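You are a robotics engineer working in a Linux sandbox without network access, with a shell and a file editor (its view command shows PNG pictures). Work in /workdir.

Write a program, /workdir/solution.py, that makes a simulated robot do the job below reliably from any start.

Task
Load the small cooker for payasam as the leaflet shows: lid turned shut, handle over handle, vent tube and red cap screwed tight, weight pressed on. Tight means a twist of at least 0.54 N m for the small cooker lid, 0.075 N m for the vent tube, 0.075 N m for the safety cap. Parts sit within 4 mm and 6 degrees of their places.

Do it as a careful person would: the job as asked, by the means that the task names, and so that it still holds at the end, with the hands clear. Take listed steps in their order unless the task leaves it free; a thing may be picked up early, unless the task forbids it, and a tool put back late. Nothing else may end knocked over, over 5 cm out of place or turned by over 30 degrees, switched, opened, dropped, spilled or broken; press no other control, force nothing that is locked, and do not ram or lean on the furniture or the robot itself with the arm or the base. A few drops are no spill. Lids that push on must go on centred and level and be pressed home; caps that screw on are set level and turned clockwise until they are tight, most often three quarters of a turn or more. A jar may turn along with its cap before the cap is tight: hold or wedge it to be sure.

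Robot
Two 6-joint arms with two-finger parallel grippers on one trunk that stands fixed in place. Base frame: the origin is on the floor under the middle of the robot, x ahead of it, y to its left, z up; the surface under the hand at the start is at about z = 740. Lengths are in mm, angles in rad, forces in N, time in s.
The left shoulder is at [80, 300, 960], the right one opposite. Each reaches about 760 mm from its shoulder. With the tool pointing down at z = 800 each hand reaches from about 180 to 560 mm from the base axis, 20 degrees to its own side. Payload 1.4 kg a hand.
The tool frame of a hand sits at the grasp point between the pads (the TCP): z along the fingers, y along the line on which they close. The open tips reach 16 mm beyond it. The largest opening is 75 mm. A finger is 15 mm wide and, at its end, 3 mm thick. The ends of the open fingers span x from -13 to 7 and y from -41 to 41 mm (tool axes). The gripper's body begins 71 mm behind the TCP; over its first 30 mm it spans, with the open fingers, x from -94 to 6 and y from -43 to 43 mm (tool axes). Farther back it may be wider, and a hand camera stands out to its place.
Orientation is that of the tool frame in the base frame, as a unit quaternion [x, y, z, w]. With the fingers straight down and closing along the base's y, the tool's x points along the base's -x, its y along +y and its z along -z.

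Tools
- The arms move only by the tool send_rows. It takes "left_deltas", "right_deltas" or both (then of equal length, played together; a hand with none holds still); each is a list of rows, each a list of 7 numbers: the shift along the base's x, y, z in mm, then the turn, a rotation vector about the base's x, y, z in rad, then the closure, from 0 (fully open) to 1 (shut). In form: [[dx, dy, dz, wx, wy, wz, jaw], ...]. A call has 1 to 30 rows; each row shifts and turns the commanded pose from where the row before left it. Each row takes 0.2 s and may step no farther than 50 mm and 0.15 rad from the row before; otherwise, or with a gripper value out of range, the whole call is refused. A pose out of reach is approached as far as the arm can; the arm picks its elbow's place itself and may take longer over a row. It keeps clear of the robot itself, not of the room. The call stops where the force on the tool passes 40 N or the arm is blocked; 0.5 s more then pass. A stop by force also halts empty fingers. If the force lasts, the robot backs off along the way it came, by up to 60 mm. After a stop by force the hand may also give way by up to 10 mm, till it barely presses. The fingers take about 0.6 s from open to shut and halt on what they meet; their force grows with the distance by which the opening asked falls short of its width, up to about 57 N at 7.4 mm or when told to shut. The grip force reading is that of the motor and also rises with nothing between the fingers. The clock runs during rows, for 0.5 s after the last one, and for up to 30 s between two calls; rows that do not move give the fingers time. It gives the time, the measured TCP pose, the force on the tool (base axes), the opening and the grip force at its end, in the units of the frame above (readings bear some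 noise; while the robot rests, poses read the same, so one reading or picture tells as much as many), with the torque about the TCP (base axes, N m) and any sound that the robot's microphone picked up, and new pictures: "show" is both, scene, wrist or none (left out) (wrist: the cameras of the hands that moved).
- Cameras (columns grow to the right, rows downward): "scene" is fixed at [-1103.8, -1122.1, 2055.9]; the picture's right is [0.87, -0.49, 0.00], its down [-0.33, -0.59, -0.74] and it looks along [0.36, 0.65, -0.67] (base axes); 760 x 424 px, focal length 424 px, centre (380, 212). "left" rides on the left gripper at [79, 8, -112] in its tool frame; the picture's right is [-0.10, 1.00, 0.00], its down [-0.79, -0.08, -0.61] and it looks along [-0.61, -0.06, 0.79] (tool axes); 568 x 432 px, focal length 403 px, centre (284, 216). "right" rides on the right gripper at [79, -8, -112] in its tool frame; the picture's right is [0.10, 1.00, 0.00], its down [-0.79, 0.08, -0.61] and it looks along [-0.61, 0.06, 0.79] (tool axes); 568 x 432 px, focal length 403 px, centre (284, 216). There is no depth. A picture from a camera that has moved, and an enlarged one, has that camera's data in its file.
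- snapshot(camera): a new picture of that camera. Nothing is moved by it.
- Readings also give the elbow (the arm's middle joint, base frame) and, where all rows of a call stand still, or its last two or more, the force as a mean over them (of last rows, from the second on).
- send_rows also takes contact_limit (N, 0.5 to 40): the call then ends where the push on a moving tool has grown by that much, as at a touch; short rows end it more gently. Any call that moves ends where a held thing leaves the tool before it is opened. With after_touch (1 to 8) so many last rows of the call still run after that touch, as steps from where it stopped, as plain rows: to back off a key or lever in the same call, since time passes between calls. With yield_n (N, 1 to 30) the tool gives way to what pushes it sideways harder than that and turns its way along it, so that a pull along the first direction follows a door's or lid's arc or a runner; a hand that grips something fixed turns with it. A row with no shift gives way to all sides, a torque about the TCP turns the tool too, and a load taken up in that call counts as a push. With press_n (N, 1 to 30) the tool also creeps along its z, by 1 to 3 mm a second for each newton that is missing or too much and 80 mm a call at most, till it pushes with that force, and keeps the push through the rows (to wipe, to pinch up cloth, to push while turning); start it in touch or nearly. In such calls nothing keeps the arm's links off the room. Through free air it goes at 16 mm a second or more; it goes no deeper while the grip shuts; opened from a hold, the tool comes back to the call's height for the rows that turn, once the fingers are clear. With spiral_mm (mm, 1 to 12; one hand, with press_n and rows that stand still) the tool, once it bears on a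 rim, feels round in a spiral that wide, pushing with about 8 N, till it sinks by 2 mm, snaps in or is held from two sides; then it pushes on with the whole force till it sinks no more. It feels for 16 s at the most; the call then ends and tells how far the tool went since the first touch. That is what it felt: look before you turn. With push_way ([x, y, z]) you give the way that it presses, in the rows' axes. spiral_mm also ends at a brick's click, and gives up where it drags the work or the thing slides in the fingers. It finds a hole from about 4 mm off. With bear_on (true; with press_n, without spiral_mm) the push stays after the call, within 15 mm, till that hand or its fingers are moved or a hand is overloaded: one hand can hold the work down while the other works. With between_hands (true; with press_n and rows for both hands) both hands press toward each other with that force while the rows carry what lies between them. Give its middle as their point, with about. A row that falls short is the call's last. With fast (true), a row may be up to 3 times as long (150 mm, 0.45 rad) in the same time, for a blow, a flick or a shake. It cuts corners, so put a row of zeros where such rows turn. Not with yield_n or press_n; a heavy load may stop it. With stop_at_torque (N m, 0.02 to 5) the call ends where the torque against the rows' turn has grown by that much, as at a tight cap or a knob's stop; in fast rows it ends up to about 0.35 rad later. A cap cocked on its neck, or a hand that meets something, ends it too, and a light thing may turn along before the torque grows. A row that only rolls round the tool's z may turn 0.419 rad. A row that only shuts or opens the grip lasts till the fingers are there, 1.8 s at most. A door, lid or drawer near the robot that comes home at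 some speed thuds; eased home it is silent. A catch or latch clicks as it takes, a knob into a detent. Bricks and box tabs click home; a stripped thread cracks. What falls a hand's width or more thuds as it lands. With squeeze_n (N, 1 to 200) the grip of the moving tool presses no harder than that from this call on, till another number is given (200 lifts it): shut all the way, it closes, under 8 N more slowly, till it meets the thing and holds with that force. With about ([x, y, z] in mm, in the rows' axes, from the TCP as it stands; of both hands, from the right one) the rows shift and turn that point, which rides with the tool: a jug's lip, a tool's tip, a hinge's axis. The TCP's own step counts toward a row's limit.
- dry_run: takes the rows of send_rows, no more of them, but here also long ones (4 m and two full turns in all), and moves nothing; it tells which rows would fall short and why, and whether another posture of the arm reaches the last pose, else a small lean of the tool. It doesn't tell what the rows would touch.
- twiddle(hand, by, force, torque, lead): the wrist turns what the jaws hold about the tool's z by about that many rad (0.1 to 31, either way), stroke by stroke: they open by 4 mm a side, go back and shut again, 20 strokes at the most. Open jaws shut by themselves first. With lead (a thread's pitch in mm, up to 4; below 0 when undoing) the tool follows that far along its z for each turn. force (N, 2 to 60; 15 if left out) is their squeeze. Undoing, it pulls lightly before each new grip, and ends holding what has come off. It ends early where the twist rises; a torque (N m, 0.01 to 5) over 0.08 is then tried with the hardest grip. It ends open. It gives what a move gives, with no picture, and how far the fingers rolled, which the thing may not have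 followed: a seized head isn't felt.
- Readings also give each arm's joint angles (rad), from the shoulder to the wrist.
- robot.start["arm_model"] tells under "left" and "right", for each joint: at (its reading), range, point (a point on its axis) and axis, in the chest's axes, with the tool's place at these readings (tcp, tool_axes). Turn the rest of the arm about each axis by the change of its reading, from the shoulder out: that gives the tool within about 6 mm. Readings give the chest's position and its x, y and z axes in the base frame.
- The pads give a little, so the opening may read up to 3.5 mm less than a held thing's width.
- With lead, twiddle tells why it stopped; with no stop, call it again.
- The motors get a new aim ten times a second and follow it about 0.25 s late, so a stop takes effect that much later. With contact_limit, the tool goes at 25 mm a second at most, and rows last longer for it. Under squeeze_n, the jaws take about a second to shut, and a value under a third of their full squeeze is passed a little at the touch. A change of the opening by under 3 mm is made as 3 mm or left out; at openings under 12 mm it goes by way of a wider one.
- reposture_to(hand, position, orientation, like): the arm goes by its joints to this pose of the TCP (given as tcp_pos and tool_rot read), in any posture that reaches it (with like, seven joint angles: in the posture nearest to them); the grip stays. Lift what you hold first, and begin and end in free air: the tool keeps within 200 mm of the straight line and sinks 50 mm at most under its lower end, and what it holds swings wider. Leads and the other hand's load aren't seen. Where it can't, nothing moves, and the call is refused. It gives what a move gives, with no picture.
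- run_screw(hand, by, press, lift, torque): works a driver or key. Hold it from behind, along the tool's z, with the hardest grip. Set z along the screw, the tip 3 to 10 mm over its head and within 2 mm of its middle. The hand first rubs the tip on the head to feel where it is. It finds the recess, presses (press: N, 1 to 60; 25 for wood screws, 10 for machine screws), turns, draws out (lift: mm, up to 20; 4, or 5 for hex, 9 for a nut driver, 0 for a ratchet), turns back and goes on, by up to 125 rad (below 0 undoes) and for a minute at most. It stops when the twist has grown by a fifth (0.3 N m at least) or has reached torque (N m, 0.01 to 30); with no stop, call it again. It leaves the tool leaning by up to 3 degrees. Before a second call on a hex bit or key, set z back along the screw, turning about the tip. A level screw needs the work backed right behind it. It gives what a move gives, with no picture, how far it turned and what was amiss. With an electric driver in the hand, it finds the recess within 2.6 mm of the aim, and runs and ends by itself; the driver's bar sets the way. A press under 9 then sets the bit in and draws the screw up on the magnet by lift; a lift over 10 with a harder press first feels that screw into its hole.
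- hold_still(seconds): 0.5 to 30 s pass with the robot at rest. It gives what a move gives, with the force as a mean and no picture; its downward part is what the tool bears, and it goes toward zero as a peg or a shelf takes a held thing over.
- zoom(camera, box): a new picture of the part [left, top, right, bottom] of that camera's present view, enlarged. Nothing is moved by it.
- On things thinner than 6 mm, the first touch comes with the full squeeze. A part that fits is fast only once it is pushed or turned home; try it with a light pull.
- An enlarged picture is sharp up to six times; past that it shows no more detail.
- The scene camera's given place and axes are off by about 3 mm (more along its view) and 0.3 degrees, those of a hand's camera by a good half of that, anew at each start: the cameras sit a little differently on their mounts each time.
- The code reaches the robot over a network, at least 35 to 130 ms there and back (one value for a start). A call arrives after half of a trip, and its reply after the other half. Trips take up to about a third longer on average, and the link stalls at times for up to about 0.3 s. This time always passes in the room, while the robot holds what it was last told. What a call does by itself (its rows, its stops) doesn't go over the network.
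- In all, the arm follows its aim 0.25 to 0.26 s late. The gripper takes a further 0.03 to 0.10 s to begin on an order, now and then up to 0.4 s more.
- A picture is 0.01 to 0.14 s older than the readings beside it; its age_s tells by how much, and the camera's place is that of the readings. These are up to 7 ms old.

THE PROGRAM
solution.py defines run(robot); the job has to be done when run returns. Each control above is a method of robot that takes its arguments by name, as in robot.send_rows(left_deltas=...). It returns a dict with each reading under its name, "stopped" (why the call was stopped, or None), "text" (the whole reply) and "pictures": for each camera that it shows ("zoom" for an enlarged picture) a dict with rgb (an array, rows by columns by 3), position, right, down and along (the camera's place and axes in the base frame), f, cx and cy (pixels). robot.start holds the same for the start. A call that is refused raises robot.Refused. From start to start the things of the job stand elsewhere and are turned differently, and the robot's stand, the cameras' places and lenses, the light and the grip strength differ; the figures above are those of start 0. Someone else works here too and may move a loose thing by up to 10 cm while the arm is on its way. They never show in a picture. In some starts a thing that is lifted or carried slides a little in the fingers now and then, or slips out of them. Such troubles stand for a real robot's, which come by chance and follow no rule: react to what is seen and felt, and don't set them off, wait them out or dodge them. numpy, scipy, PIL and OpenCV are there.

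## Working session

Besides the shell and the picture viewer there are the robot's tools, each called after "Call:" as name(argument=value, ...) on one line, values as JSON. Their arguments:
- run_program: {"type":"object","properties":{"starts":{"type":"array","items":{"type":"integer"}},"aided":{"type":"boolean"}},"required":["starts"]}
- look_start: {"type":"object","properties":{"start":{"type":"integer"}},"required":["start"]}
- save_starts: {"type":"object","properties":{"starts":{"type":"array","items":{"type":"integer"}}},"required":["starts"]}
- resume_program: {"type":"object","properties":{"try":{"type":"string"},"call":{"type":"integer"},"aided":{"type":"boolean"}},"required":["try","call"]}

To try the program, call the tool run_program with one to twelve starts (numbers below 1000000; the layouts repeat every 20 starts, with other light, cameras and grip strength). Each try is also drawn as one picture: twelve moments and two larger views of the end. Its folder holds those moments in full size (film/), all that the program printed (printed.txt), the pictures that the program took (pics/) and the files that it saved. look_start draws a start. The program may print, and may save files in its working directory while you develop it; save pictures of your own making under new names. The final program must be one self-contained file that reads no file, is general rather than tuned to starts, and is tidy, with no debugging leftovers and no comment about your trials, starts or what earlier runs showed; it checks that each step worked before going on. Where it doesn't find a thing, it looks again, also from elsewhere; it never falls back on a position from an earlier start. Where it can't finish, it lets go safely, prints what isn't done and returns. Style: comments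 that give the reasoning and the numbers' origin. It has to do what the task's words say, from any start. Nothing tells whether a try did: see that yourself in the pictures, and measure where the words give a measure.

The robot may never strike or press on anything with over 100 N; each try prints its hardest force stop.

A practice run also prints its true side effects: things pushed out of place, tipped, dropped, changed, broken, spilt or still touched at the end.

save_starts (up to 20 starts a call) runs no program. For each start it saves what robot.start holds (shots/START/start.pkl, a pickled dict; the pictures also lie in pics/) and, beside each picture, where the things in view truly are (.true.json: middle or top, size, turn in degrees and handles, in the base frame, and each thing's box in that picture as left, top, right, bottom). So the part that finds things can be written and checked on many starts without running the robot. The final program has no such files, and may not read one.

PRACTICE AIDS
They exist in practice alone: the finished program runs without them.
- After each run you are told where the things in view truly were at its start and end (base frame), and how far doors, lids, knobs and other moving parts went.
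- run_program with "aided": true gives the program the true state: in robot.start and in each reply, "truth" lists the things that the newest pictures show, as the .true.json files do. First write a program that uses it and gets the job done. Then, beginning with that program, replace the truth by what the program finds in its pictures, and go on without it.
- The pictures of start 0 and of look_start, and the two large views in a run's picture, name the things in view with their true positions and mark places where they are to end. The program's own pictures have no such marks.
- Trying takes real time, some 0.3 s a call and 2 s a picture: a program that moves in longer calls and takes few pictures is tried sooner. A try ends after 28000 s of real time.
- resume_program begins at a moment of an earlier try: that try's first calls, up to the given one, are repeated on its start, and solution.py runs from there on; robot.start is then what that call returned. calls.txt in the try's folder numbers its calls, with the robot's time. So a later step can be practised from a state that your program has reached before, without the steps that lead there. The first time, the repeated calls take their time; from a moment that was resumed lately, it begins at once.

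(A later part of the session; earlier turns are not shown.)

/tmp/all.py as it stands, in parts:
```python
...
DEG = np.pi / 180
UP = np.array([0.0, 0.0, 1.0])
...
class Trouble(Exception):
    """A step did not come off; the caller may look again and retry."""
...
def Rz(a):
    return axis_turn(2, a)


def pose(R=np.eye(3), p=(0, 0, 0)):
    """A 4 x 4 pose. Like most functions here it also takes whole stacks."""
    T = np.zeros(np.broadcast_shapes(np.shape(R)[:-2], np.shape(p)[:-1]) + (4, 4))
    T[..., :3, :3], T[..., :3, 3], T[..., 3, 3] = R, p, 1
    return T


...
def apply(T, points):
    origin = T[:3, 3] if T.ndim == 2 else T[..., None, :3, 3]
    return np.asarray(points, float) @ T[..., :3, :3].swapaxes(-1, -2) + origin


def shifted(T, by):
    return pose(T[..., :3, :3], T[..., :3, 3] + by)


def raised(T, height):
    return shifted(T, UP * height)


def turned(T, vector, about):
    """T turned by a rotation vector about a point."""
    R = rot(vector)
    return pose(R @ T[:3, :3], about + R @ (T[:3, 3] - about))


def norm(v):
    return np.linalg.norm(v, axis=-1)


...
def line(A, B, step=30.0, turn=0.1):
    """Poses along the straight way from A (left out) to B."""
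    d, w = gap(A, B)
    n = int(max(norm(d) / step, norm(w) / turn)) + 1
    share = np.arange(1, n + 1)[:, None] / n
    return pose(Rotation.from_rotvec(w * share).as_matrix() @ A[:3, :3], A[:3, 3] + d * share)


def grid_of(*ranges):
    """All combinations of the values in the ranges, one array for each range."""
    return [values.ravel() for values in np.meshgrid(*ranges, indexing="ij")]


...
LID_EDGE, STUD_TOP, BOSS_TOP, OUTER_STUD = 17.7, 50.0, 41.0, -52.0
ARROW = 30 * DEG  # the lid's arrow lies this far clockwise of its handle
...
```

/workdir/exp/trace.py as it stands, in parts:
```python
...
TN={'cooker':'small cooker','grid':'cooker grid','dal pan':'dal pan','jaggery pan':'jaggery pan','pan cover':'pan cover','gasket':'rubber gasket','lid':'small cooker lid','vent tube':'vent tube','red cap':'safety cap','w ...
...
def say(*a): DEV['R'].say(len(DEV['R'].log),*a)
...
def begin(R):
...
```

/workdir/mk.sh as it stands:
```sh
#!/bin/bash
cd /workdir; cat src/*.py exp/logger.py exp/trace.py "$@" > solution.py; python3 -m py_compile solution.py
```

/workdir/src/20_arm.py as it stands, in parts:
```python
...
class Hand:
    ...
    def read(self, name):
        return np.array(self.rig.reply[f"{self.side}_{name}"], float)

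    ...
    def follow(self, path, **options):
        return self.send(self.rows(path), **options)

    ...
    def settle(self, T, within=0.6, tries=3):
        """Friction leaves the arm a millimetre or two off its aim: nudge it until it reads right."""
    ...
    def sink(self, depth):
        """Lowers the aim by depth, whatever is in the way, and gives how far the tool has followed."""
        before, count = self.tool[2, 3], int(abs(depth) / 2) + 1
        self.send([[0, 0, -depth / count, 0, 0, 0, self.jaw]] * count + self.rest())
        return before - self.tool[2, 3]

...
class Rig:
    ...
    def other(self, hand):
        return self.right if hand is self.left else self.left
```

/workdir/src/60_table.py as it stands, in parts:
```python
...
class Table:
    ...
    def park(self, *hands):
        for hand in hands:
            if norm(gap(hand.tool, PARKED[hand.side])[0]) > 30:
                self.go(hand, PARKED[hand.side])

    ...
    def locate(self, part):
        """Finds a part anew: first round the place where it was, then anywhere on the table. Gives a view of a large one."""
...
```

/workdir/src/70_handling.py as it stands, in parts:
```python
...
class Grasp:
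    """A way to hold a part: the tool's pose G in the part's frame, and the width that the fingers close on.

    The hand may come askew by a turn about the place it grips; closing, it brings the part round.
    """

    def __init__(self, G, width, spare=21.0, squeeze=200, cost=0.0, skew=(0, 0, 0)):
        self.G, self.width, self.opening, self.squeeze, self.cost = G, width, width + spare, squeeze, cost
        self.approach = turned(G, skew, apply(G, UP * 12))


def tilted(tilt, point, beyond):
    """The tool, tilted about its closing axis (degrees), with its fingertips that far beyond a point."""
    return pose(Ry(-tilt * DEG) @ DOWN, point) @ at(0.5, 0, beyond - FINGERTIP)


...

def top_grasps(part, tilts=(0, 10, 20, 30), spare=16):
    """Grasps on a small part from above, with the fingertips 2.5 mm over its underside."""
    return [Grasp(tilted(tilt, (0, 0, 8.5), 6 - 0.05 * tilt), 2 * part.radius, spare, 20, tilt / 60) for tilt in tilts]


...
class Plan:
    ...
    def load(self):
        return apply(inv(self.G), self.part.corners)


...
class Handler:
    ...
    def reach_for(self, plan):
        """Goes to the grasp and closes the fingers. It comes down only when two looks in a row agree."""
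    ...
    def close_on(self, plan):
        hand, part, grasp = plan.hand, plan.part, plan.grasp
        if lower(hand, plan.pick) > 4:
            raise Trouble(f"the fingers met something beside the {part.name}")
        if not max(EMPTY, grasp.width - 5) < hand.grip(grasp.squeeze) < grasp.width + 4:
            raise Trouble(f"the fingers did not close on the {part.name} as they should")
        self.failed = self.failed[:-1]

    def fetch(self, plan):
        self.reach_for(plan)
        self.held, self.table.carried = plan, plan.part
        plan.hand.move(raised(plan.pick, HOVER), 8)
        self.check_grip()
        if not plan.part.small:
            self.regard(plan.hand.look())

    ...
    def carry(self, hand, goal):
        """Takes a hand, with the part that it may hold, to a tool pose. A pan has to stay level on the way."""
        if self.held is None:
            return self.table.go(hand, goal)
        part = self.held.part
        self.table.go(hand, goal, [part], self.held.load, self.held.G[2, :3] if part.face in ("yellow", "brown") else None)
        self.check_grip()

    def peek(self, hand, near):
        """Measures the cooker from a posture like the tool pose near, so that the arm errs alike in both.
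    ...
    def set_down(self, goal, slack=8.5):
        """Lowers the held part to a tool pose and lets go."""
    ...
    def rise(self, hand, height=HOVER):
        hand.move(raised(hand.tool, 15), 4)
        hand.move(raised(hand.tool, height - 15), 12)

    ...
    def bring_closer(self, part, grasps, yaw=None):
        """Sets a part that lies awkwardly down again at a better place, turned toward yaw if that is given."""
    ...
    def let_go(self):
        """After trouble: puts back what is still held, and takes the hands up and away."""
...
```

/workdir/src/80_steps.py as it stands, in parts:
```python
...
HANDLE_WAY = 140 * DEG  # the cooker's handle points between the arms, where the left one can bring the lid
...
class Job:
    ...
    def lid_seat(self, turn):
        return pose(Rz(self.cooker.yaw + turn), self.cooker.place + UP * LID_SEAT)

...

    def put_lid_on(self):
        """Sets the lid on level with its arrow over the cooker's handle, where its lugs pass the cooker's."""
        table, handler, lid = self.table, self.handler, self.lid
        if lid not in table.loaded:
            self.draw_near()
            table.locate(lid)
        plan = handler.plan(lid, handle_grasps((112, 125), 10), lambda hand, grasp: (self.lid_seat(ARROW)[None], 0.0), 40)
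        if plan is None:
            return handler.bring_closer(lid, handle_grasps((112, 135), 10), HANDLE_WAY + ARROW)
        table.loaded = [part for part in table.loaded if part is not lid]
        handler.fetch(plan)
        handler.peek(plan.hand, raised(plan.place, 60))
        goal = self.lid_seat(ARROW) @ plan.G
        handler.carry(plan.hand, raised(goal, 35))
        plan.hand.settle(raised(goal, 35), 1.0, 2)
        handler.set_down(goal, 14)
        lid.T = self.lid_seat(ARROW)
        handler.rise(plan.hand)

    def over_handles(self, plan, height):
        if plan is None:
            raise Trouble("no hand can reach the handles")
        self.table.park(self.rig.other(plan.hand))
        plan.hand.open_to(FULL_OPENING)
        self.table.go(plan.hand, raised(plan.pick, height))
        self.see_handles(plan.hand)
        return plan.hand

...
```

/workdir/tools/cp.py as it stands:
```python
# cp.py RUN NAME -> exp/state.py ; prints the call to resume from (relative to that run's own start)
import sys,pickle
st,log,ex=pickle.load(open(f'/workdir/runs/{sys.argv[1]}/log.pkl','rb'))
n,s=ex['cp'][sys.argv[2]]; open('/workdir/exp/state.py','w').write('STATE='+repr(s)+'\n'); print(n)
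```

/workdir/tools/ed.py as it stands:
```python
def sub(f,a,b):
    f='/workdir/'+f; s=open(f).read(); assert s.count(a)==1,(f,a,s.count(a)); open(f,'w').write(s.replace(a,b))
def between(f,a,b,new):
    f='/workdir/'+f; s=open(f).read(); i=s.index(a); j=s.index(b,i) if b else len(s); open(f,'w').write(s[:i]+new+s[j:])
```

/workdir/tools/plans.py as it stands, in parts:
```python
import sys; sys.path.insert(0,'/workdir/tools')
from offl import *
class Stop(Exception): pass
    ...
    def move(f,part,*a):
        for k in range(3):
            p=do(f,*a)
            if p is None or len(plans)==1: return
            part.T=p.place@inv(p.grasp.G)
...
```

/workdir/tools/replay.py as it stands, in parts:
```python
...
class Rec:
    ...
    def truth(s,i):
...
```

```bash
cd /workdir && cat src/50_parts.py
```

```text
# ---------------------------------------------------------------- the parts
# All sizes were measured in calibrated pictures of the parts. Handles point along a part's own x.

COOKER_BORE, COOKER_RIM, GASKET_SEAT = 75.0, 122.0, 116.0
LID_EDGE, STUD_TOP, BOSS_TOP, OUTER_STUD = 17.7, 50.0, 41.0, -52.0
ARROW = 30 * DEG  # the lid's arrow lies this far clockwise of its handle


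def handle_outline(eye, root, bottom, top, rounding=3.5):
    """The outline of a handle: a waisted bar with rounded corners."""
    x = np.arange(root + 4, 180, 3.0)
    half = np.interp(x, (root, 130, 180), (15.0, 11.0, 13.0))
    sides = []
    for s in (1, -1):
        outward = unit(s * np.array([0, eye[2] - top, s * 12 - eye[1]]))
        height = top - rounding if outward[2] > 0 else bottom + rounding
        points = np.stack([x, s * (half - rounding), np.full(len(x), height)], 1) + rounding * outward
        sides.append(np.stack([points, unit(np.gradient(points, axis=0))], 1))
    return np.concatenate(sides)


def without_handle(shape):
    def body(eye):
        edges = shape(eye)
        return edges[norm(edges[:, 0, :2]) < 94]
    return body


def lugs_shape(eye):
    """What shows of the cooker round the gasket: six lugs and the handle."""
    lugs = ring(89, COOKER_RIM, 2.5)
    return np.concatenate([lugs[np.abs(bearing(lugs[:, 0]) / DEG % 60 - 30) < 8.5], handle_outline(eye, 78, 85, 100)])


def cooker_shape(eye):
    flange = ring(86.5, COOKER_RIM, 4.0)
    return np.concatenate([ring(COOKER_BORE, COOKER_RIM, 4.0), flange[np.abs(bearing(flange[:, 0]) / DEG % 60 - 30) > 11.5], lugs_shape(eye)])


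def lid_shape(eye):
    arrow = apply(pose(Rz(-ARROW)), [[92.4, 0, 17.7], [81, 6.9, 20.8], [81, -6.9, 20.8], [92.4, 0, 17.7]])
    return np.concatenate([ring(93.2, LID_EDGE, 4.0), handle_outline(eye, 94, 3, 17), polyline(arrow, 1.5),
                           *(ring(10.4, BOSS_TOP, 2.0, (x, 0)) for x in (0, OUTER_STUD))])


def rims(*circles):
    """The shape made of circles (radius, z, side) round the axis.

    With side 0 a circle shows all round; with 1 only where its outside faces the eye, with -1 where its inside does.
    """
    rings = [ring(radius, z, 3.0) for radius, z, _ in circles]
    edges, sides = np.concatenate(rings), np.repeat([side for *_, side in circles], [len(points) for points in rings])
    outward = unit(edges[:, 0] * [1, 1, 0])
    return lambda eye: edges[sides * (unit(eye - edges[:, 0]) * outward).sum(1) >= 0]


HOLES = np.concatenate([ring(3.2, 12, 1.0, radius * heading(2 * np.pi * k / count)[:2])[::3]
                        for radius, count in ((12, 6), (27, 12), (42, 18)) for k in range(count)])


def lathe(profile, creases):
    """The shape of a solid turned part: the outline of its profile (radius, z) and the circles at its creases."""
    radii, heights = np.array(profile, float).T
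    sharp = [ring(radius, z, 1.2) for radius, z in creases]
    faces = np.diff([(0, heights[0]), *profile, (0, heights[-1])], axis=0)
    soft = [(ring(*corner, 1.2), faces[k:k + 2]) for k, corner in enumerate(profile) if corner not in creases]
    circles = np.concatenate([circle for circle, _ in soft])
    normals = np.concatenate([unit(circle[:, :1] * [1, 1, 0]) * pair[:, 1:] - UP * pair[:, :1] for circle, pair in soft])
    z = np.arange(heights[0] + 0.4, heights[-1], 0.8)
    r = np.interp(z, heights, radii)
    slope = (np.interp(z + 0.01, heights, radii) - r) / 0.01

    def shape(eye):
        # A soft corner shows only where one of its two faces is turned away.
        edges = [*sharp, circles[(normals * (eye - circles[:, :1])).sum(2).prod(1) < 0]]
        # The outline runs where the surface's normal is square to the line of sight.
        cosine = (r + slope * (eye[2] - z)) / max(norm(eye[:2]), 1e-6)
        on = np.abs(cosine) < 0.98
        for s in (1, -1):
            out = heading(bearing(eye) + s * np.arccos(cosine[on]))
            edges.append(np.stack([out * r[on, None] + UP * z[on, None], unit(out * slope[on, None] + UP)], 1))
        edges = np.concatenate(edges)
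        ray = edges[:, :1] + unit(eye - edges[:, :1]) * np.geomspace(0.6, 40, 24)[:, None]
        inside = norm(ray[..., :2]) < np.interp(ray[..., 2], heights, radii, -1, -1) - 0.15
        return edges[~inside.any(1)]
    return shape


STUD = lathe([(10.4, -2), (10.4, 0), (3.9, 0.01), (3.9, 7), (2.95, 9)], [(10.4, 0), (3.9, 0.01), (2.95, 9)])


class Part(Thing):
    """A thing of the job.

    circles are the rims (radius, z) by which a large part is told from above, and lies the tilts (degrees)
    at which a small one can rest on its side.
    """

    def __init__(self, name, solids, shape, circles=(), face=None, lies=(90,)):
        super().__init__(name, solids)
        self.shape, self.circles, self.face, self.lies = shape, circles, face, lies
        self.height, self.radius = self.corners[:, 2].max(), solids[0].outer
        self.small, self.handled = not circles, self.corners[:, 0].max() > 100

    @property
    def middle(self):
        return apply(self.T, UP * (self.height / 2 if self.small else self.circles[0][1]))

    @property
    def body(self):
        """The part without its handles."""
        return Thing(self.name, [solid for solid in self.solids if isinstance(solid, Ring)], self.T)


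def make_parts():
    def pan(name, face):
        return Part(name, [Ring(52, 54.5, 5, 36), Ring(0, 54, 0, 24)], rims((53.7, 36, 0), (51.2, 36, 0), (54.2, 5, 1)),
                    [(53.7, 36), (51.2, 36)], face)

    def stud(x):
        return [Ring(0, 10, 0, BOSS_TOP, x), Ring(0, 4, 0, STUD_TOP, x)]

    return (
        Part("cooker", [Ring(COOKER_BORE, 89, 118, COOKER_RIM), Ring(COOKER_BORE, 78, 0, COOKER_RIM), Ring(0, 78, 0, 4),
                        Box((78, 190), (-15, 15), (85, 100)), Box((-105, -78), (-25, 25), (85, 102))],
             cooker_shape, [(COOKER_BORE, COOKER_RIM), (87, COOKER_RIM)]),
        Part("grid", [Ring(57, 60, 9, 18), Ring(0, 60, 9, 12), Ring(0, 52, 0, 9)],
             rims((60, 18, 0), (57, 18, 0), (60, 9, 1), (57, 12, -1)), [(60, 18), (57, 18)], "holed"),
        pan("dal pan", "yellow"),
        pan("jaggery pan", "brown"),
        Part("pan cover", [Ring(0, 56, 0, 10), Ring(0, 30, 0, 12), Ring(0, 10, 12, 26)],
             rims((56.3, 9, 0), (9.9, 23.6, 0)), [(56.3, 9)], face="plain"),
        Part("gasket", [Ring(70, 85, 5, 10.5), Ring(70, 73, 0, 5)],
             rims((85, 10.5, -1), (85, 6, 1), (70, 10.5, 1), (70.2, 0, -1)), [(85, 10.5), (70, 10.5)]),
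        Part("lid", [Ring(0, 93, 0, 18), Ring(0, 75, 0, 28), Ring(0, 45, 0, 36), *stud(0), *stud(OUTER_STUD),
                     Box((93, 190), (-15, 15), (3, 17))], lid_shape, [(93, LID_EDGE)], "plain"),
        Part("vent tube", [Ring(0, 10, 0, 13), Ring(0, 7, 13, 18), Ring(0, 4, 18, 32)],
             lathe([(10, 0), (10, 13), (7, 15), (7, 18), (4, 18.9), (4, 30.4), (2.75, 32)],
                   [(10, 0), (5, 0), (10, 13), (7, 15), (7, 18), (2.75, 32), (1.3, 32)]), lies=(90, 109)),
        Part("red cap", [Ring(0, 10, 0, 15)], lathe([(10, 0), (10, 12.5), (9, 15)], [(10, 0), (9, 15)]), face="red"),
        Part("weight", [Ring(0, 12.5, 0, 21), Ring(0, 11.4, 21, 35)],
             lathe([(12.45, 0), (12.45, 19.4), (11.1, 20.95), (6.3, 21), (11.35, 25.9), (11.35, 32), (10.8, 34), (8.8, 34.9)],
                   [(12.45, 0), (11.1, 20.95)])))
```

```bash
cd /workdir && cat > tools/lids.py <<'E'
import sys,pickle,glob,re
for d in sorted(glob.glob('/workdir/runs/*/log.txt')):
    L=open(d).read().split('\n')
    for k,l in enumerate(L):
        if re.match(r'# \d+ plan lid (left|right)',l):
            seg=L[k+1:k+45]
            g=[s for s in seg if 'squeeze_n' in s]
            if not g: continue
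            j=seg.index(g[0]); 
            if float(re.search(r' w([\d.]+) g',g[0]).group(1))<25: continue
            reg=[re.search(r'tilt([\d.]+)',s).group(1) for s in seg[j:] if 'regard lid' in s]
            if reg: print(d.split('/')[-2],l[:120].replace('  ',' '),re.search(r' w[\d.]+ g[\d.]+',g[0]).group(0),re.search(r'M\[[^\]]*\]',seg[j+2]).group(0),reg)
E
python3 tools/lids.py
```

```text
031_start2 # 219 plan lid left 2.55 pick[377. 354. 765.] z[ 0.14 -0.1 -0.98] place[233. -93. 873.] z[ 0.17 -0.03 -0.98] w30.0  w29.7 g50.8 M[0.17, 0.21, 0.0] ['3.0', '1.8']
031_start2 # 247 plan lid right 3.00 pick[233. -92. 877.] z[ 0.01 -0.01 -1. ] place[232. -90. 873.] z[ 0. 0. -1.] w30.0  w29.7 g51.0 M[0.09, 0.29, 0.01] ['12.9', '14.2']
031_start2 # 272 plan lid right 3.00 pick[232. -92. 886.] z[-0.05 0.01 -1. ] place[232. -90. 873.] z[ 0. 0. -1.] w30.0  w29.7 g51.2 M[0.05, 0.3, 0.02] ['9.3', '3.3']
031_start2 # 304 plan lid right 3.00 pick[232. -92. 886.] z[-0.05 0.  -1. ] place[236. -92. 873.] z[ 0. 0. -1.] w30.0  w29.7 g50.3 M[0.07, 0.27, 0.03] ['7.1', '1.2']
031_start2 # 335 plan lid right 3.00 pick[232. -93. 888.] z[-0.06 -0.  -1. ] place[239. -94. 873.] z[ 0. 0. -1.] w30.0  w29.9 g50.7 M[0.01, 0.25, 0.01] ['7.4', '1.8']
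031_start2 # 365 plan lid right 3.00 pick[228. -92. 876.] z[ 0.01 -0.01 -1. ] place[239. -94. 873.] z[ 0. 0. -1.] w30.0  w29.7 g51.1 M[0.05, 0.24, 0.03] ['7.5', '8.9']
033_start3 # 128 plan lid left 1.60 pick[464. 250. 764.] z[ 0.04 0.5 -0.87] place[ 380. 195. 1020.] z[ 0.09 -0.49 -0.87] w30.0  w30.0 g52.6 M[-0.22, 0.01, -0.03] ['1.4']
035_start0 # 112 plan lid left 2.43 pick[390. 148. 765.] z[ 0.02 0.17 -0.98] place[ 230. -125. 873.] z[ 0.17 -0.03 -0.98] w30.0  w30.4 g57.3 M[-0.25, 0.04, 0.02] ['1.6', '5.4']
035_start3 # 114 plan lid left 2.72 pick[465. 241. 765.] z[ 0. 0. -1.] place[225. -52. 873.] z[ 0. 0. -1.] w30.0  w30.0 g52.7 M[-0.32, 0.01, 0.04] ['7.6', '9.7', '9.2', '15.3']
035_start3 # 143 plan lid left 3.00 pick[226. -50. 866.] z[ 0.03 -0.04 -1. ] place[225. -46. 873.] z[ 0. 0. -1.] w30.0  w30.0 g53.0 M[0.1, 0.25, 0.01] ['10.3', '9.0', '9.9', '10.2']
036_start0 # 13 plan lid left 2.42 pick[390. 148. 765.] z[ 0.02 0.17 -0.98] place[ 230. -125. 873.] z[ 0.17 -0.03 -0.98] w30.0  w30.2 g57.3 M[-0.28, 0.01, -0.03] ['2.3', '5.6']
039_start2 # 1059 plan lid left 2.62 pick[379. 352. 765.] z[ 0. 0. -1.] place[226. -84. 873.] z[ 0. 0. -1.] w30.0  w30.1 g50.6 M[0.17, 0.22, -0.02] ['2.0', '0.7', '1.5', '1.1']
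039_start3 # 429 plan lid left 2.72 pick[464. 240. 765.] z[ 0. -0. -1.] place[227. -55. 873.] z[ 0. 0. -1.] w30.0  w30.0 g53.2 M[-0.28, 0.0, 0.03] ['9.2', '9.3', '15.0', '15.4', '14.0']
043_start36 # 250 plan lid left 0.84 pick[476. 275. 765.] z[ 0. 0. -1.] place[317. 134. 765.] z[ 0. 0. -1.] w30.0  w29.0 g54.8 M[0.0, -0.35, -0.01] ['3.8', '10.7', '4.1']
043_start36 # 285 plan lid left 2.68 pick[322. 141. 765.] z[-0. 0. -1.] place[225. -92. 873.] z[ 0. 0. -1.] w30.0  w30.1 g55.5 M[-0.17, 0.19, -0.02] ['4.3', '3.6', '3.8', '4.0', '4.2', '12.1']
043_start41 # 358 plan lid left 2.55 pick[515. 132. 765.] z[ 0.02 0.17 -0.98] place[ 252. -124. 873.] z[ 0.17 -0.03 -0.98] w30.0  w29.9 g51.9 M[-0.29, -0.02, 0.02] ['4.8', '4.6', '22.2', '23.9', '49.9']
043_start47 # 297 plan lid left 2.72 pick[506. 198. 765.] z[ 0. 0. -1.] place[251. -55. 873.] z[ 0. 0. -1.] w30.0  w29.6 g54.0 M[-0.24, 0.02, -0.02] ['14.4', '19.3', '22.2', '32.2']
043_start48 # 337 plan lid left 2.57 pick[507. 189. 765.] z[ 0. 0. -1.] place[259. -74. 873.] z[ 0. 0. -1.] w30.0  w29.4 g57.9 M[-0.27, 0.0, -0.01] ['8.9', '0.3', '1.8']
```

```bash
cd /workdir && python3 tools/cp.py 043_start47 gasket && cat > exp/lidg.py <<'E'

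@traced
def run(R):
    J=begin(R); H=J.handler; t=J.table; lid=J.lid
    def hg(x,tilt,beyond=5.5): return [Grasp(pose(Rz(0),(x,0,10))@tilted(tilt,(0,0,0),beyond),30.0)]
    def hg2(x,tilt,beyond=5.5): return [Grasp(pose(Rz(np.pi),(x,0,10))@tilted(tilt,(0,0,0),beyond),30.0)]
    def stud(turns,sq): return [Grasp(pose(Rz(a*DEG),(0,0,BOSS_TOP+5))@tilted(0,(0,0,0),4.3),7.8,10,sq) for a in turns]
    V=[('x112 t0',hg2(112,0)),('x102 t0 deep',hg2(102,0,8)),('x102 t15',hg2(102,15,8)),('x102 t28',hg2(102,28,7)),('x102 t-15',hg2(104,-15,8)),('stud x',stud((90,-90),200)),('stud y',stud((0,180),200)),('x112 t0',hg2(112,0)),('stud x 30',stud((90,-90),30))]
    for name,g in V:
        try:
            t.locate(lid)
            plan=H.plan(lid,g,None,need=-1)
            if plan is None: say('V',name,'no plan'); continue
            h=plan.hand
            H.reach_for(plan); H.held=plan; t.carried=lid
            tl=lambda:(R.truth[TN['lid']]['tilt'],R.truth[TN['lid']]['centre'][2])
            out=[]; P=plan.pick
            h.move(raised(P,45),8); out.append(tl())
            h.move(raised(P,110),12); out.append(tl())
            R.hold_still(seconds=4); out.append(tl())
            for k in range(2):
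                Q=turned(shifted(raised(P,110),np.array([-90,30,0.])),UP*0.6,P[:3,3]+[-90,30,0])
                h.follow([*line(h.tool,Q,25,0.08),Q]); out.append(tl())
                h.follow([*line(h.tool,raised(P,110),25,0.08),raised(P,110)]); out.append(tl())
            say('V',name,'z',P[:3,2],'w',h.width,out)
            h.move(raised(P,30),10)
            H.set_down(P,45); H.rise(h)
        except Trouble as e:
            H.let_go()
E
./mk.sh exp/state.py exp/lidg.py
```

```text
286
```

Call:
resume_program(try="043_start47", call=286, aided=true)

```text
start 47: the program ran to its end; ended at 1071 s after 229 calls; force stops 0; side effects: none; picture: runs/044_start47/film.png
truly, at the start (base frame, mm): small cooker middle [497.0, -124.0, 801.0], turned -174.0 degrees; cooker grid middle [574.0, 73.0, 753.0], turned 85.0 degrees; dal pan middle [410.0, -315.0, 762.0], turned 90.0 degrees; jaggery pan middle [560.0, -315.0, 762.0], turned 90.0 degrees; pan cover middle [414.0, 87.0, 757.0], turned 85.0 degrees; rubber gasket middle [544.0, -556.0, 749.0], turned -3.0 degrees; small cooker lid middle [511.0, 276.0, 769.0], turned -95.0 degrees; vent tube middle [607.0, -403.0, 754.0], turned -72.0 degrees; safety cap middle [515.0, -439.0, 751.0], turned 170.0 degrees; whistle weight middle [392.0, -513.0, 756.0], turned -59.0 degrees; green tray middle [485.0, -455.0, 746.0], turned -90.0 degrees; green tray middle [506.0, 220.0, 746.0], turned -95.0 degrees
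truly, at the end (base frame, mm): small cooker middle [339.0, -52.0, 801.0], turned 139.0 degrees; pan cover middle [371.0, -81.0, 829.0], turned 85.0 degrees; rubber gasket middle [371.0, -82.0, 861.0], turned 143.0 degrees; small cooker lid middle [500.0, 279.0, 769.0], turned -110.0 degrees; vent tube middle [609.0, -402.0, 754.0], turned 17.0 degrees; safety cap middle [515.0, -439.0, 751.0], turned 170.0 degrees; whistle weight middle [394.0, -512.0, 757.0], turned 31.0 degrees; green tray middle [506.0, 220.0, 746.0], turned -95.0 degrees; green tray middle [485.0, -455.0, 746.0], turned -90.0 degrees
```

```bash
cd /workdir; grep -E "^# [0-9]+ (V|TROUBLE|CRASH)" runs/044_start47/log.txt | cut -c1-260
```

```text
# 23 V x112 t0 z [ 0.  0. -1.] w 30.4 [(12, 799.0), (35, 846.0), (35, 846.0), (35, 853.0), (36, 848.0), (33, 850.0), (34, 850.0)]
# 44 TROUBLE the fingers met something beside the lid
# 66 V x102 t15 z [ 0.02  0.26 -0.97] w 30.8 [(11, 796.0), (35, 845.0), (35, 846.0), (37, 851.0), (35, 846.0), (35, 849.0), (34, 847.0)]
# 93 V x102 t28 z [ 0.03  0.47 -0.88] w 30.8 [(11, 797.0), (12, 866.0), (13, 867.0), (12, 868.0), (13, 870.0), (12, 867.0), (13, 868.0)]
# 114 TROUBLE the fingers met something beside the lid
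# 136 V stud x z [ 0.  0. -1.] w 6.6 [(0, 806.0), (0, 863.0), (1, 863.0), (1, 877.0), (53, 1145.0), (10, 894.0), (52, 1140.0)]
# 166 V stud y z [ 0.  0. -1.] w 6.6 [(0, 807.0), (1, 879.0), (1, 880.0), (1, 878.0), (1, 879.0), (1, 879.0), (1, 881.0)]
# 193 V x112 t0 z [ 0.  0. -1.] w 30.4 [(13, 800.0), (34, 849.0), (34, 850.0), (33, 854.0), (34, 852.0), (33, 851.0), (34, 852.0)]
# 221 V stud x 30 z [ 0.  0. -1.] w 7.0 [(1, 808.0), (1, 865.0), (1, 865.0), (1, 879.0), (1, 879.0), (1, 878.0), (1, 880.0)]
```

```bash
cd /workdir && cat > tools/moved.py <<'E'
import sys,pickle,glob,numpy as np
for d in sorted(glob.glob('/workdir/runs/0[34]*/log.pkl')):
    if not any(k in d for k in sys.argv[1:]): continue
    st,log,ex=pickle.load(open(d,'rb')); last={}; out=[]
    prev=st
    for i,(n,kw,r) in enumerate(log):
        if 'left_tcp_pos' not in r: continue
        for t in r.get('truth') or []:
            c=np.array(t['centre']); nm=t['name']
            if 'tray' in nm or 'leaf' in nm: continue
            if nm in last and np.linalg.norm(c-last[nm])>12 and abs(c[2]-last[nm][2])<3 and c[2]<805:
                dd=[np.linalg.norm(np.array(x[h+'_tcp_pos'])-c) for x in (prev,r) for h in('left','right')]
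                ws=[r[h+'_gripper_width'] for h in('left','right')]
                if not(nm=='small cooker' and min(ws)<33) and not (c[2]>790 and nm!='small cooker'): out.append(f"{i+1}:t{r['time']:.0f} {nm} {np.linalg.norm(c-last[nm]):.0f} (hand {min(dd[:2]):.0f}->{min(dd[2:]):.0f})")
            last[nm]=c
        prev=r
    print(d.split('/')[-2],len(log),'; '.join(out))
E
python3 tools/moved.py 037 038 039 043 2>&1 | cut -c1-420
```

```text
037_start0 301 
038_start0 444 
039_start2 1424 98:t235 small cooker 67 (hand 229->187)
039_start3 1147 42:t104 whistle weight 53 (hand 95->95); 51:t130 steamer plate 160 (hand 752->365); 51:t130 steamer plate 160 (hand 802->364); 52:t131 steamer plate 160 (hand 321->321); 52:t131 steamer plate 160 (hand 365->365); 52:t131 steamer plate 160 (hand 364->364); 85:t206 steamer plate 160 (hand 450->405); 88:t212 steamer plate 160 (hand 463->448); 89:t212 steamer plate 160 (hand 366->366); 89:t212 steamer pla
039_start5 303 
043_start34 298 
043_start36 830 
043_start41 605 372:t852 cooker grid 57 (hand 358->265); 372:t852 dal pan 56 (hand 351->249)
043_start44 162 57:t148 pan cover 30 (hand 440->70)
043_start47 311 
043_start48 777 251:t530 pan cover 31 (hand 464->74)
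```

```bash
cd /workdir && sed -n 1,130p src/30_vision.py
```

```text
# ---------------------------------------------------------------- pictures

# A finger's outline as the hand camera sees it, in the tool frame with y counted from the pad:
# up the front edge on the outside, and up the back edge on the inside.
FINGER_FRONT = np.array([[7, 3.1, 10], [7, 4.2, 3.7], [7, 6, -4.9], [7, 8.4, -16], [7, 13, -25], [7, 16, -34],
                         [7, 19, -40], [7, 21.5, -48], [7, 23, -53], [7, 23, -71]], float)
FINGER_BACK = np.array([[3, 0, 16.4], [-7, 0, 14], [-12.7, 0, 8.6], [-19, 0, 0], [-25, 0, -13], [-33, 0, -26],
                        [-45, 0, -42], [-60, 0, -60]], float)
RACK_ROW = 332  # the gripper's body fills the picture below this row


def sample(image, uv):
    """Bilinear lookup at points (..., 2); zero outside the image."""
    flat = np.asarray(uv, np.float32).reshape(-1, 2)
    padded = np.zeros(((len(flat) // 1024 + 1) * 1024, 2), np.float32)
    padded[:len(flat)] = flat
    out = cv2.remap(image, padded.reshape(-1, 1024, 2), None, cv2.INTER_LINEAR)
    return out.reshape((-1,) + image.shape[2:])[:len(flat)].reshape(np.shape(uv)[:-1] + image.shape[2:])


def blurred(image, sigma):
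    return cv2.GaussianBlur(image, (0, 0), sigma)


class View:
    """A hand camera's picture with the joint angles at which it was taken."""

    def __init__(self, hand, picture):
        self.hand, self.joints, self.opening = hand, hand.joints, hand.width
        self.rgb = picture["rgb"].astype(np.float32)
        self.f, self.centre = picture["f"], np.array([picture["cx"], picture["cy"]]) - 0.5
        self.whole = hand.whole
        # The square root evens out edges in light and shade.
        root = np.sqrt(blurred(self.rgb, 0.7) + 4)
        self.slope = np.concatenate([cv2.Scharr(root, -1, 1, 0), cv2.Scharr(root, -1, 0, 1)], 2) / 32
        self._edge_maps = {}
        self.update()

    def update(self):
        """Takes over the hand's newest calibration."""
        self.tool = self.hand.tool_at(self.joints)
        self.camera = self.tool @ self.hand.mount
        self.eye = self.camera[:3, 3]
        self.free = self._not_gripper()

    def _not_gripper(self):
        free = np.ones(self.rgb.shape[:2], np.uint8)
        scale = self.f / self.whole["f"]
        free[max(0, int(self.centre[1] + (RACK_ROW - self.whole["cy"]) * scale)):] = 0
        for s in (1, -1):
            outline = np.vstack([FINGER_FRONT[::-1], FINGER_BACK, [[7, 0, -71]]]) + [0, self.opening / 2, 0]
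            polygon = np.round(self.project(apply(self.tool, outline * [1, s, 1]))).astype(np.int32)
            cv2.fillPoly(free, [polygon], 0)
            cv2.polylines(free, [polygon], True, 0, int(10 * scale))
        free[[0, 1, -2, -1]], free[:, [0, 1, -2, -1]] = 0, 0
        return free.astype(np.float32)

    def project(self, points):
        local = (points - self.eye) @ self.camera[:3, :3]
        return self.f * local[..., :2] / np.maximum(local[..., 2:], 1.0) + self.centre

    def local_rays(self, uv):
        return np.concatenate([(uv - self.centre) / self.f, np.ones(np.shape(uv)[:-1] + (1,))], -1)

    def on_plane(self, uv, z):
        d = self.local_rays(np.asarray(uv, float)) @ self.camera[:3, :3].T
        return self.eye + d * (z - self.eye[2]) / np.minimum(d[..., 2:], -0.02)

    def pixels_per_mm(self, point):
        return self.f / max((point - self.eye) @ self.camera[:3, 2], 1.0)

    def sees(self, points):
        return sample(self.free, self.project(points)) > 0.99

    def greenness(self, sigma=0.8):
        """(G - R) / (G + R): about 0.2 on the trays, -0.16 on the wood and 0 on steel and rubber."""
        c = blurred(self.rgb, sigma)
        return (c[..., 1] - c[..., 0]) / (c[..., 1] + c[..., 0] + 8)

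    def edge_map(self, sigma):
        """Edge strength (0 to 1) times the cosine and sine of twice the edge's angle, blurred."""
        sigma = 2.0 ** round(np.log2(max(sigma, 0.5)))
        if not self._edge_maps:
            gx, gy = self.slope[..., :3], self.slope[..., 3:]
            xx, yy, xy = (gx * gx).sum(2), (gy * gy).sum(2), (gx * gy).sum(2)
            self._edge_maps[0.5] = np.dstack([xx - yy, 2 * xy]) * (self.free / (xx + yy + 0.6))[..., None]
        if sigma not in self._edge_maps:
            self._edge_maps[sigma] = blurred(self._edge_maps[0.5], sigma)
        return self._edge_maps[sigma]

    def agreement(self, points, tangents, blur_mm):
        """How well the picture's edges lie along the given ones, point by point."""
        uv = self.project(points)
        t = unit(self.project(points + tangents) - uv)
        found = sample(self.edge_map(blur_mm * self.pixels_per_mm(points.reshape(-1, 3).mean(0))), uv)
        return found[..., 0] * (t[..., 1] ** 2 - t[..., 0] ** 2) - found[..., 1] * 2 * t[..., 0] * t[..., 1]

    def closeness(self, points, tangents, reach_mm):
        """Point by point the strength of the best edge within reach that runs about the given way.

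        Unlike agreement, this makes no more of a bundle of streaks than of one outline.
        """
        size = 2 * int(reach_mm * self.pixels_per_mm(points.reshape(-1, 3).mean(0))) + 1
        if ("reach", size) not in self._edge_maps:
            edges, disc = self.edge_map(0.5), cv2.getStructuringElement(cv2.MORPH_ELLIPSE, (size, size))
            strength = norm(edges)
            self._edge_maps["reach", size] = np.array([cv2.dilate(strength * (edges @ way[:2] > 0.85 * strength), disc)
                                                       for way in heading(np.arange(12) * np.pi / 6)])
        uv = self.project(points)
        twice = 2 * bearing(self.project(points + tangents) - uv) + np.pi
        u, v = np.moveaxis(np.clip(np.round(uv), 0, np.array(self.free.shape[::-1]) - 1).astype(int), -1, 0)
        return self._edge_maps["reach", size][np.round(twice / (np.pi / 6)).astype(int) % 12, v, u]

    def nearest_edges(self, points, tangents, window):
        """For each point the edge found across it within window pixels: its place, normal and whether there is one."""
        uv = self.project(points)
        t = unit(self.project(points + tangents) - uv)
        normal = np.stack([t[:, 1], -t[:, 0]], 1)
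        steps = np.arange(-window - 0.5, window + 0.75, 0.5)
        across = uv[:, None] + normal[:, None] * steps[:, None]
        gx, gy = (sample(np.ascontiguousarray(self.slope[..., k:k + 3]), across) for k in (0, 3))
        g = cv2.GaussianBlur(norm(gx * normal[:, None, :1] + gy * normal[:, None, 1:]), (3, 1), 0)
        peak = (g[:, 1:-1] > g[:, 2:]) & (g[:, 1:-1] >= g[:, :-2]) & (g[:, 1:-1] > 0.3)
        merit = peak * np.sqrt(g[:, 1:-1]) * np.exp(-(steps[1:-1] / window) ** 2)
        k, rows = merit.argmax(1) + 1, np.arange(len(uv))
        a, b, c = g[rows, k - 1], g[rows, k], g[rows, k + 1]
        offset = steps[k] + 0.25 * (a - c) / np.minimum(a - 2 * b + c, -1e-6)
        return uv + normal * offset[:, None], normal, merit.max(1) > 0
```

```bash
cd /workdir && cat > /tmp/e2.py <<'E'
import sys; sys.path.insert(0,'/workdir/tools')
from ed import *
f='src/70_handling.py'
sub(f,'''    The hand may come askew by a turn about the place it grips; closing, it brings the part round.
    """

    def __init__(self, G, width, spare=21.0, squeeze=200, cost=0.0, skew=(0, 0, 0)):
        self.G, self.width, self.opening, self.squeeze, self.cost = G, width, width + spare, squeeze, cost
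        self.approach = turned(G, skew, apply(G, UP * 12))
''','''    The hand may come askew by a turn about the place it grips; closing, it brings the part round.
    Where there is little to hold, it first aims deeper by press, so that the fingertips surely touch down.
    """

    def __init__(self, G, width, spare=21.0, squeeze=200, cost=0.0, skew=(0, 0, 0), press=0):
        self.G, self.width, self.opening, self.squeeze, self.cost = G, width, width + spare, squeeze, cost
        self.approach, self.press = turned(G, skew, apply(G, UP * 12)), press
''')
sub(f,'''def top_grasps(''','''def stud_grasps():
    """Grasps on the lid's middle stud, which is 22 mm from its centre of mass. From its handle the lid would swing down."""
    return [Grasp(pose(Rz(turn), UP * (BOSS_TOP + 7)) @ tilted(tilt, (0, 0, 0), 6 - 0.08 * tilt), 7.8, 10,
                  cost=tilt / 60 + 0.2 * abs(np.cos(turn)), press=3)
            for turn, tilt in zip(*grid_of(np.arange(0, 360, 15) * DEG, (0, 12, 24)))]


def top_grasps(''')
sub(f,'''            raise Trouble(f"the fingers met something beside the {part.name}")
''','''            raise Trouble(f"the fingers met something beside the {part.name}")
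        if grasp.press:
            hand.sink(grasp.press)
''')
f='src/80_steps.py'
between(f,'    def put_lid_on(self):','    def over_handles(','''    def put_lid_on(self):
        """Sets the lid on level with its arrow over the cooker's handle, where its lugs pass the cooker's.

        In the hand it fills the camera's view, so the cooker is measured before the lid is fetched.
        """
        table, handler, lid = self.table, self.handler, self.lid
        if lid not in table.loaded:
            self.load(self.gasket)  # a lid that has failed may have pushed it
            table.locate(lid)
        plan = handler.plan(lid, stud_grasps(), lambda hand, grasp: (self.lid_seat(ARROW)[None], 0.0), 40)
        if plan is None:
            return self.put_lid_aside()
        if lid not in table.loaded:
            table.park(self.rig.other(plan.hand))
            handler.peek(plan.hand, raised(plan.place, 40))
        handler.fetch(plan)
        goal = self.lid_seat(ARROW) @ plan.G
        handler.carry(plan.hand, raised(goal, 30))
        plan.hand.settle(raised(goal, 30), 1.0, 2)
        handler.set_down(raised(goal, -1.5), 15)
        lid.T = self.lid_seat(ARROW)
        handler.rise(plan.hand)

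    def put_lid_aside(self):
        self.handler.bring_closer(self.lid, stud_grasps(), HANDLE_WAY + ARROW)

''')
E
python3 /tmp/e2.py; cat tools/ed.py; grep -n "loaded" src/70_handling.py src/80_steps.py | cut -c1-170
```

```text
def sub(f,a,b):
    f='/workdir/'+f; s=open(f).read(); assert s.count(a)==1,(f,a,s.count(a)); open(f,'w').write(s.replace(a,b))
def between(f,a,b,new):
    f='/workdir/'+f; s=open(f).read(); i=s.index(a); j=s.index(b,i) if b else len(s); open(f,'w').write(s[:i]+new+s[j:])
src/80_steps.py:77:        others = table.things(cooker, *table.loaded, *table.furniture)
src/80_steps.py:90:            turned_well = self.lid in table.loaded or abs(wrap(cooker.yaw - HANDLE_WAY)) < 15 * DEG
src/80_steps.py:94:            others = table.things(cooker, *table.loaded)
src/80_steps.py:101:            plan = handler.plan(cooker, handle_grasps((115, 140, 165), 102 if self.lid in table.loaded else 92), ends, riders=table.loaded)
src/80_steps.py:211:                return self.table.loaded.append(part)
src/80_steps.py:226:        view, was_on = table.look_over(cooker) or table.locate(cooker), lid in table.loaded
src/80_steps.py:234:            table.loaded = [part for part in table.loaded if part is not lid]
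src/80_steps.py:237:            table.loaded.append(lid)
src/80_steps.py:272:        if lid not in table.loaded:
src/80_steps.py:278:        if lid not in table.loaded:
src/80_steps.py:330:        plan = self.handler.plan(both, grasps, lambda hand, grasp: ((both.T @ leaning)[None], 0.0), 60, riders=[cooker, *table.loaded])
src/80_steps.py:521:                self.table.loaded.append(part)
src/80_steps.py:539:                self.table.loaded.append(part)
```

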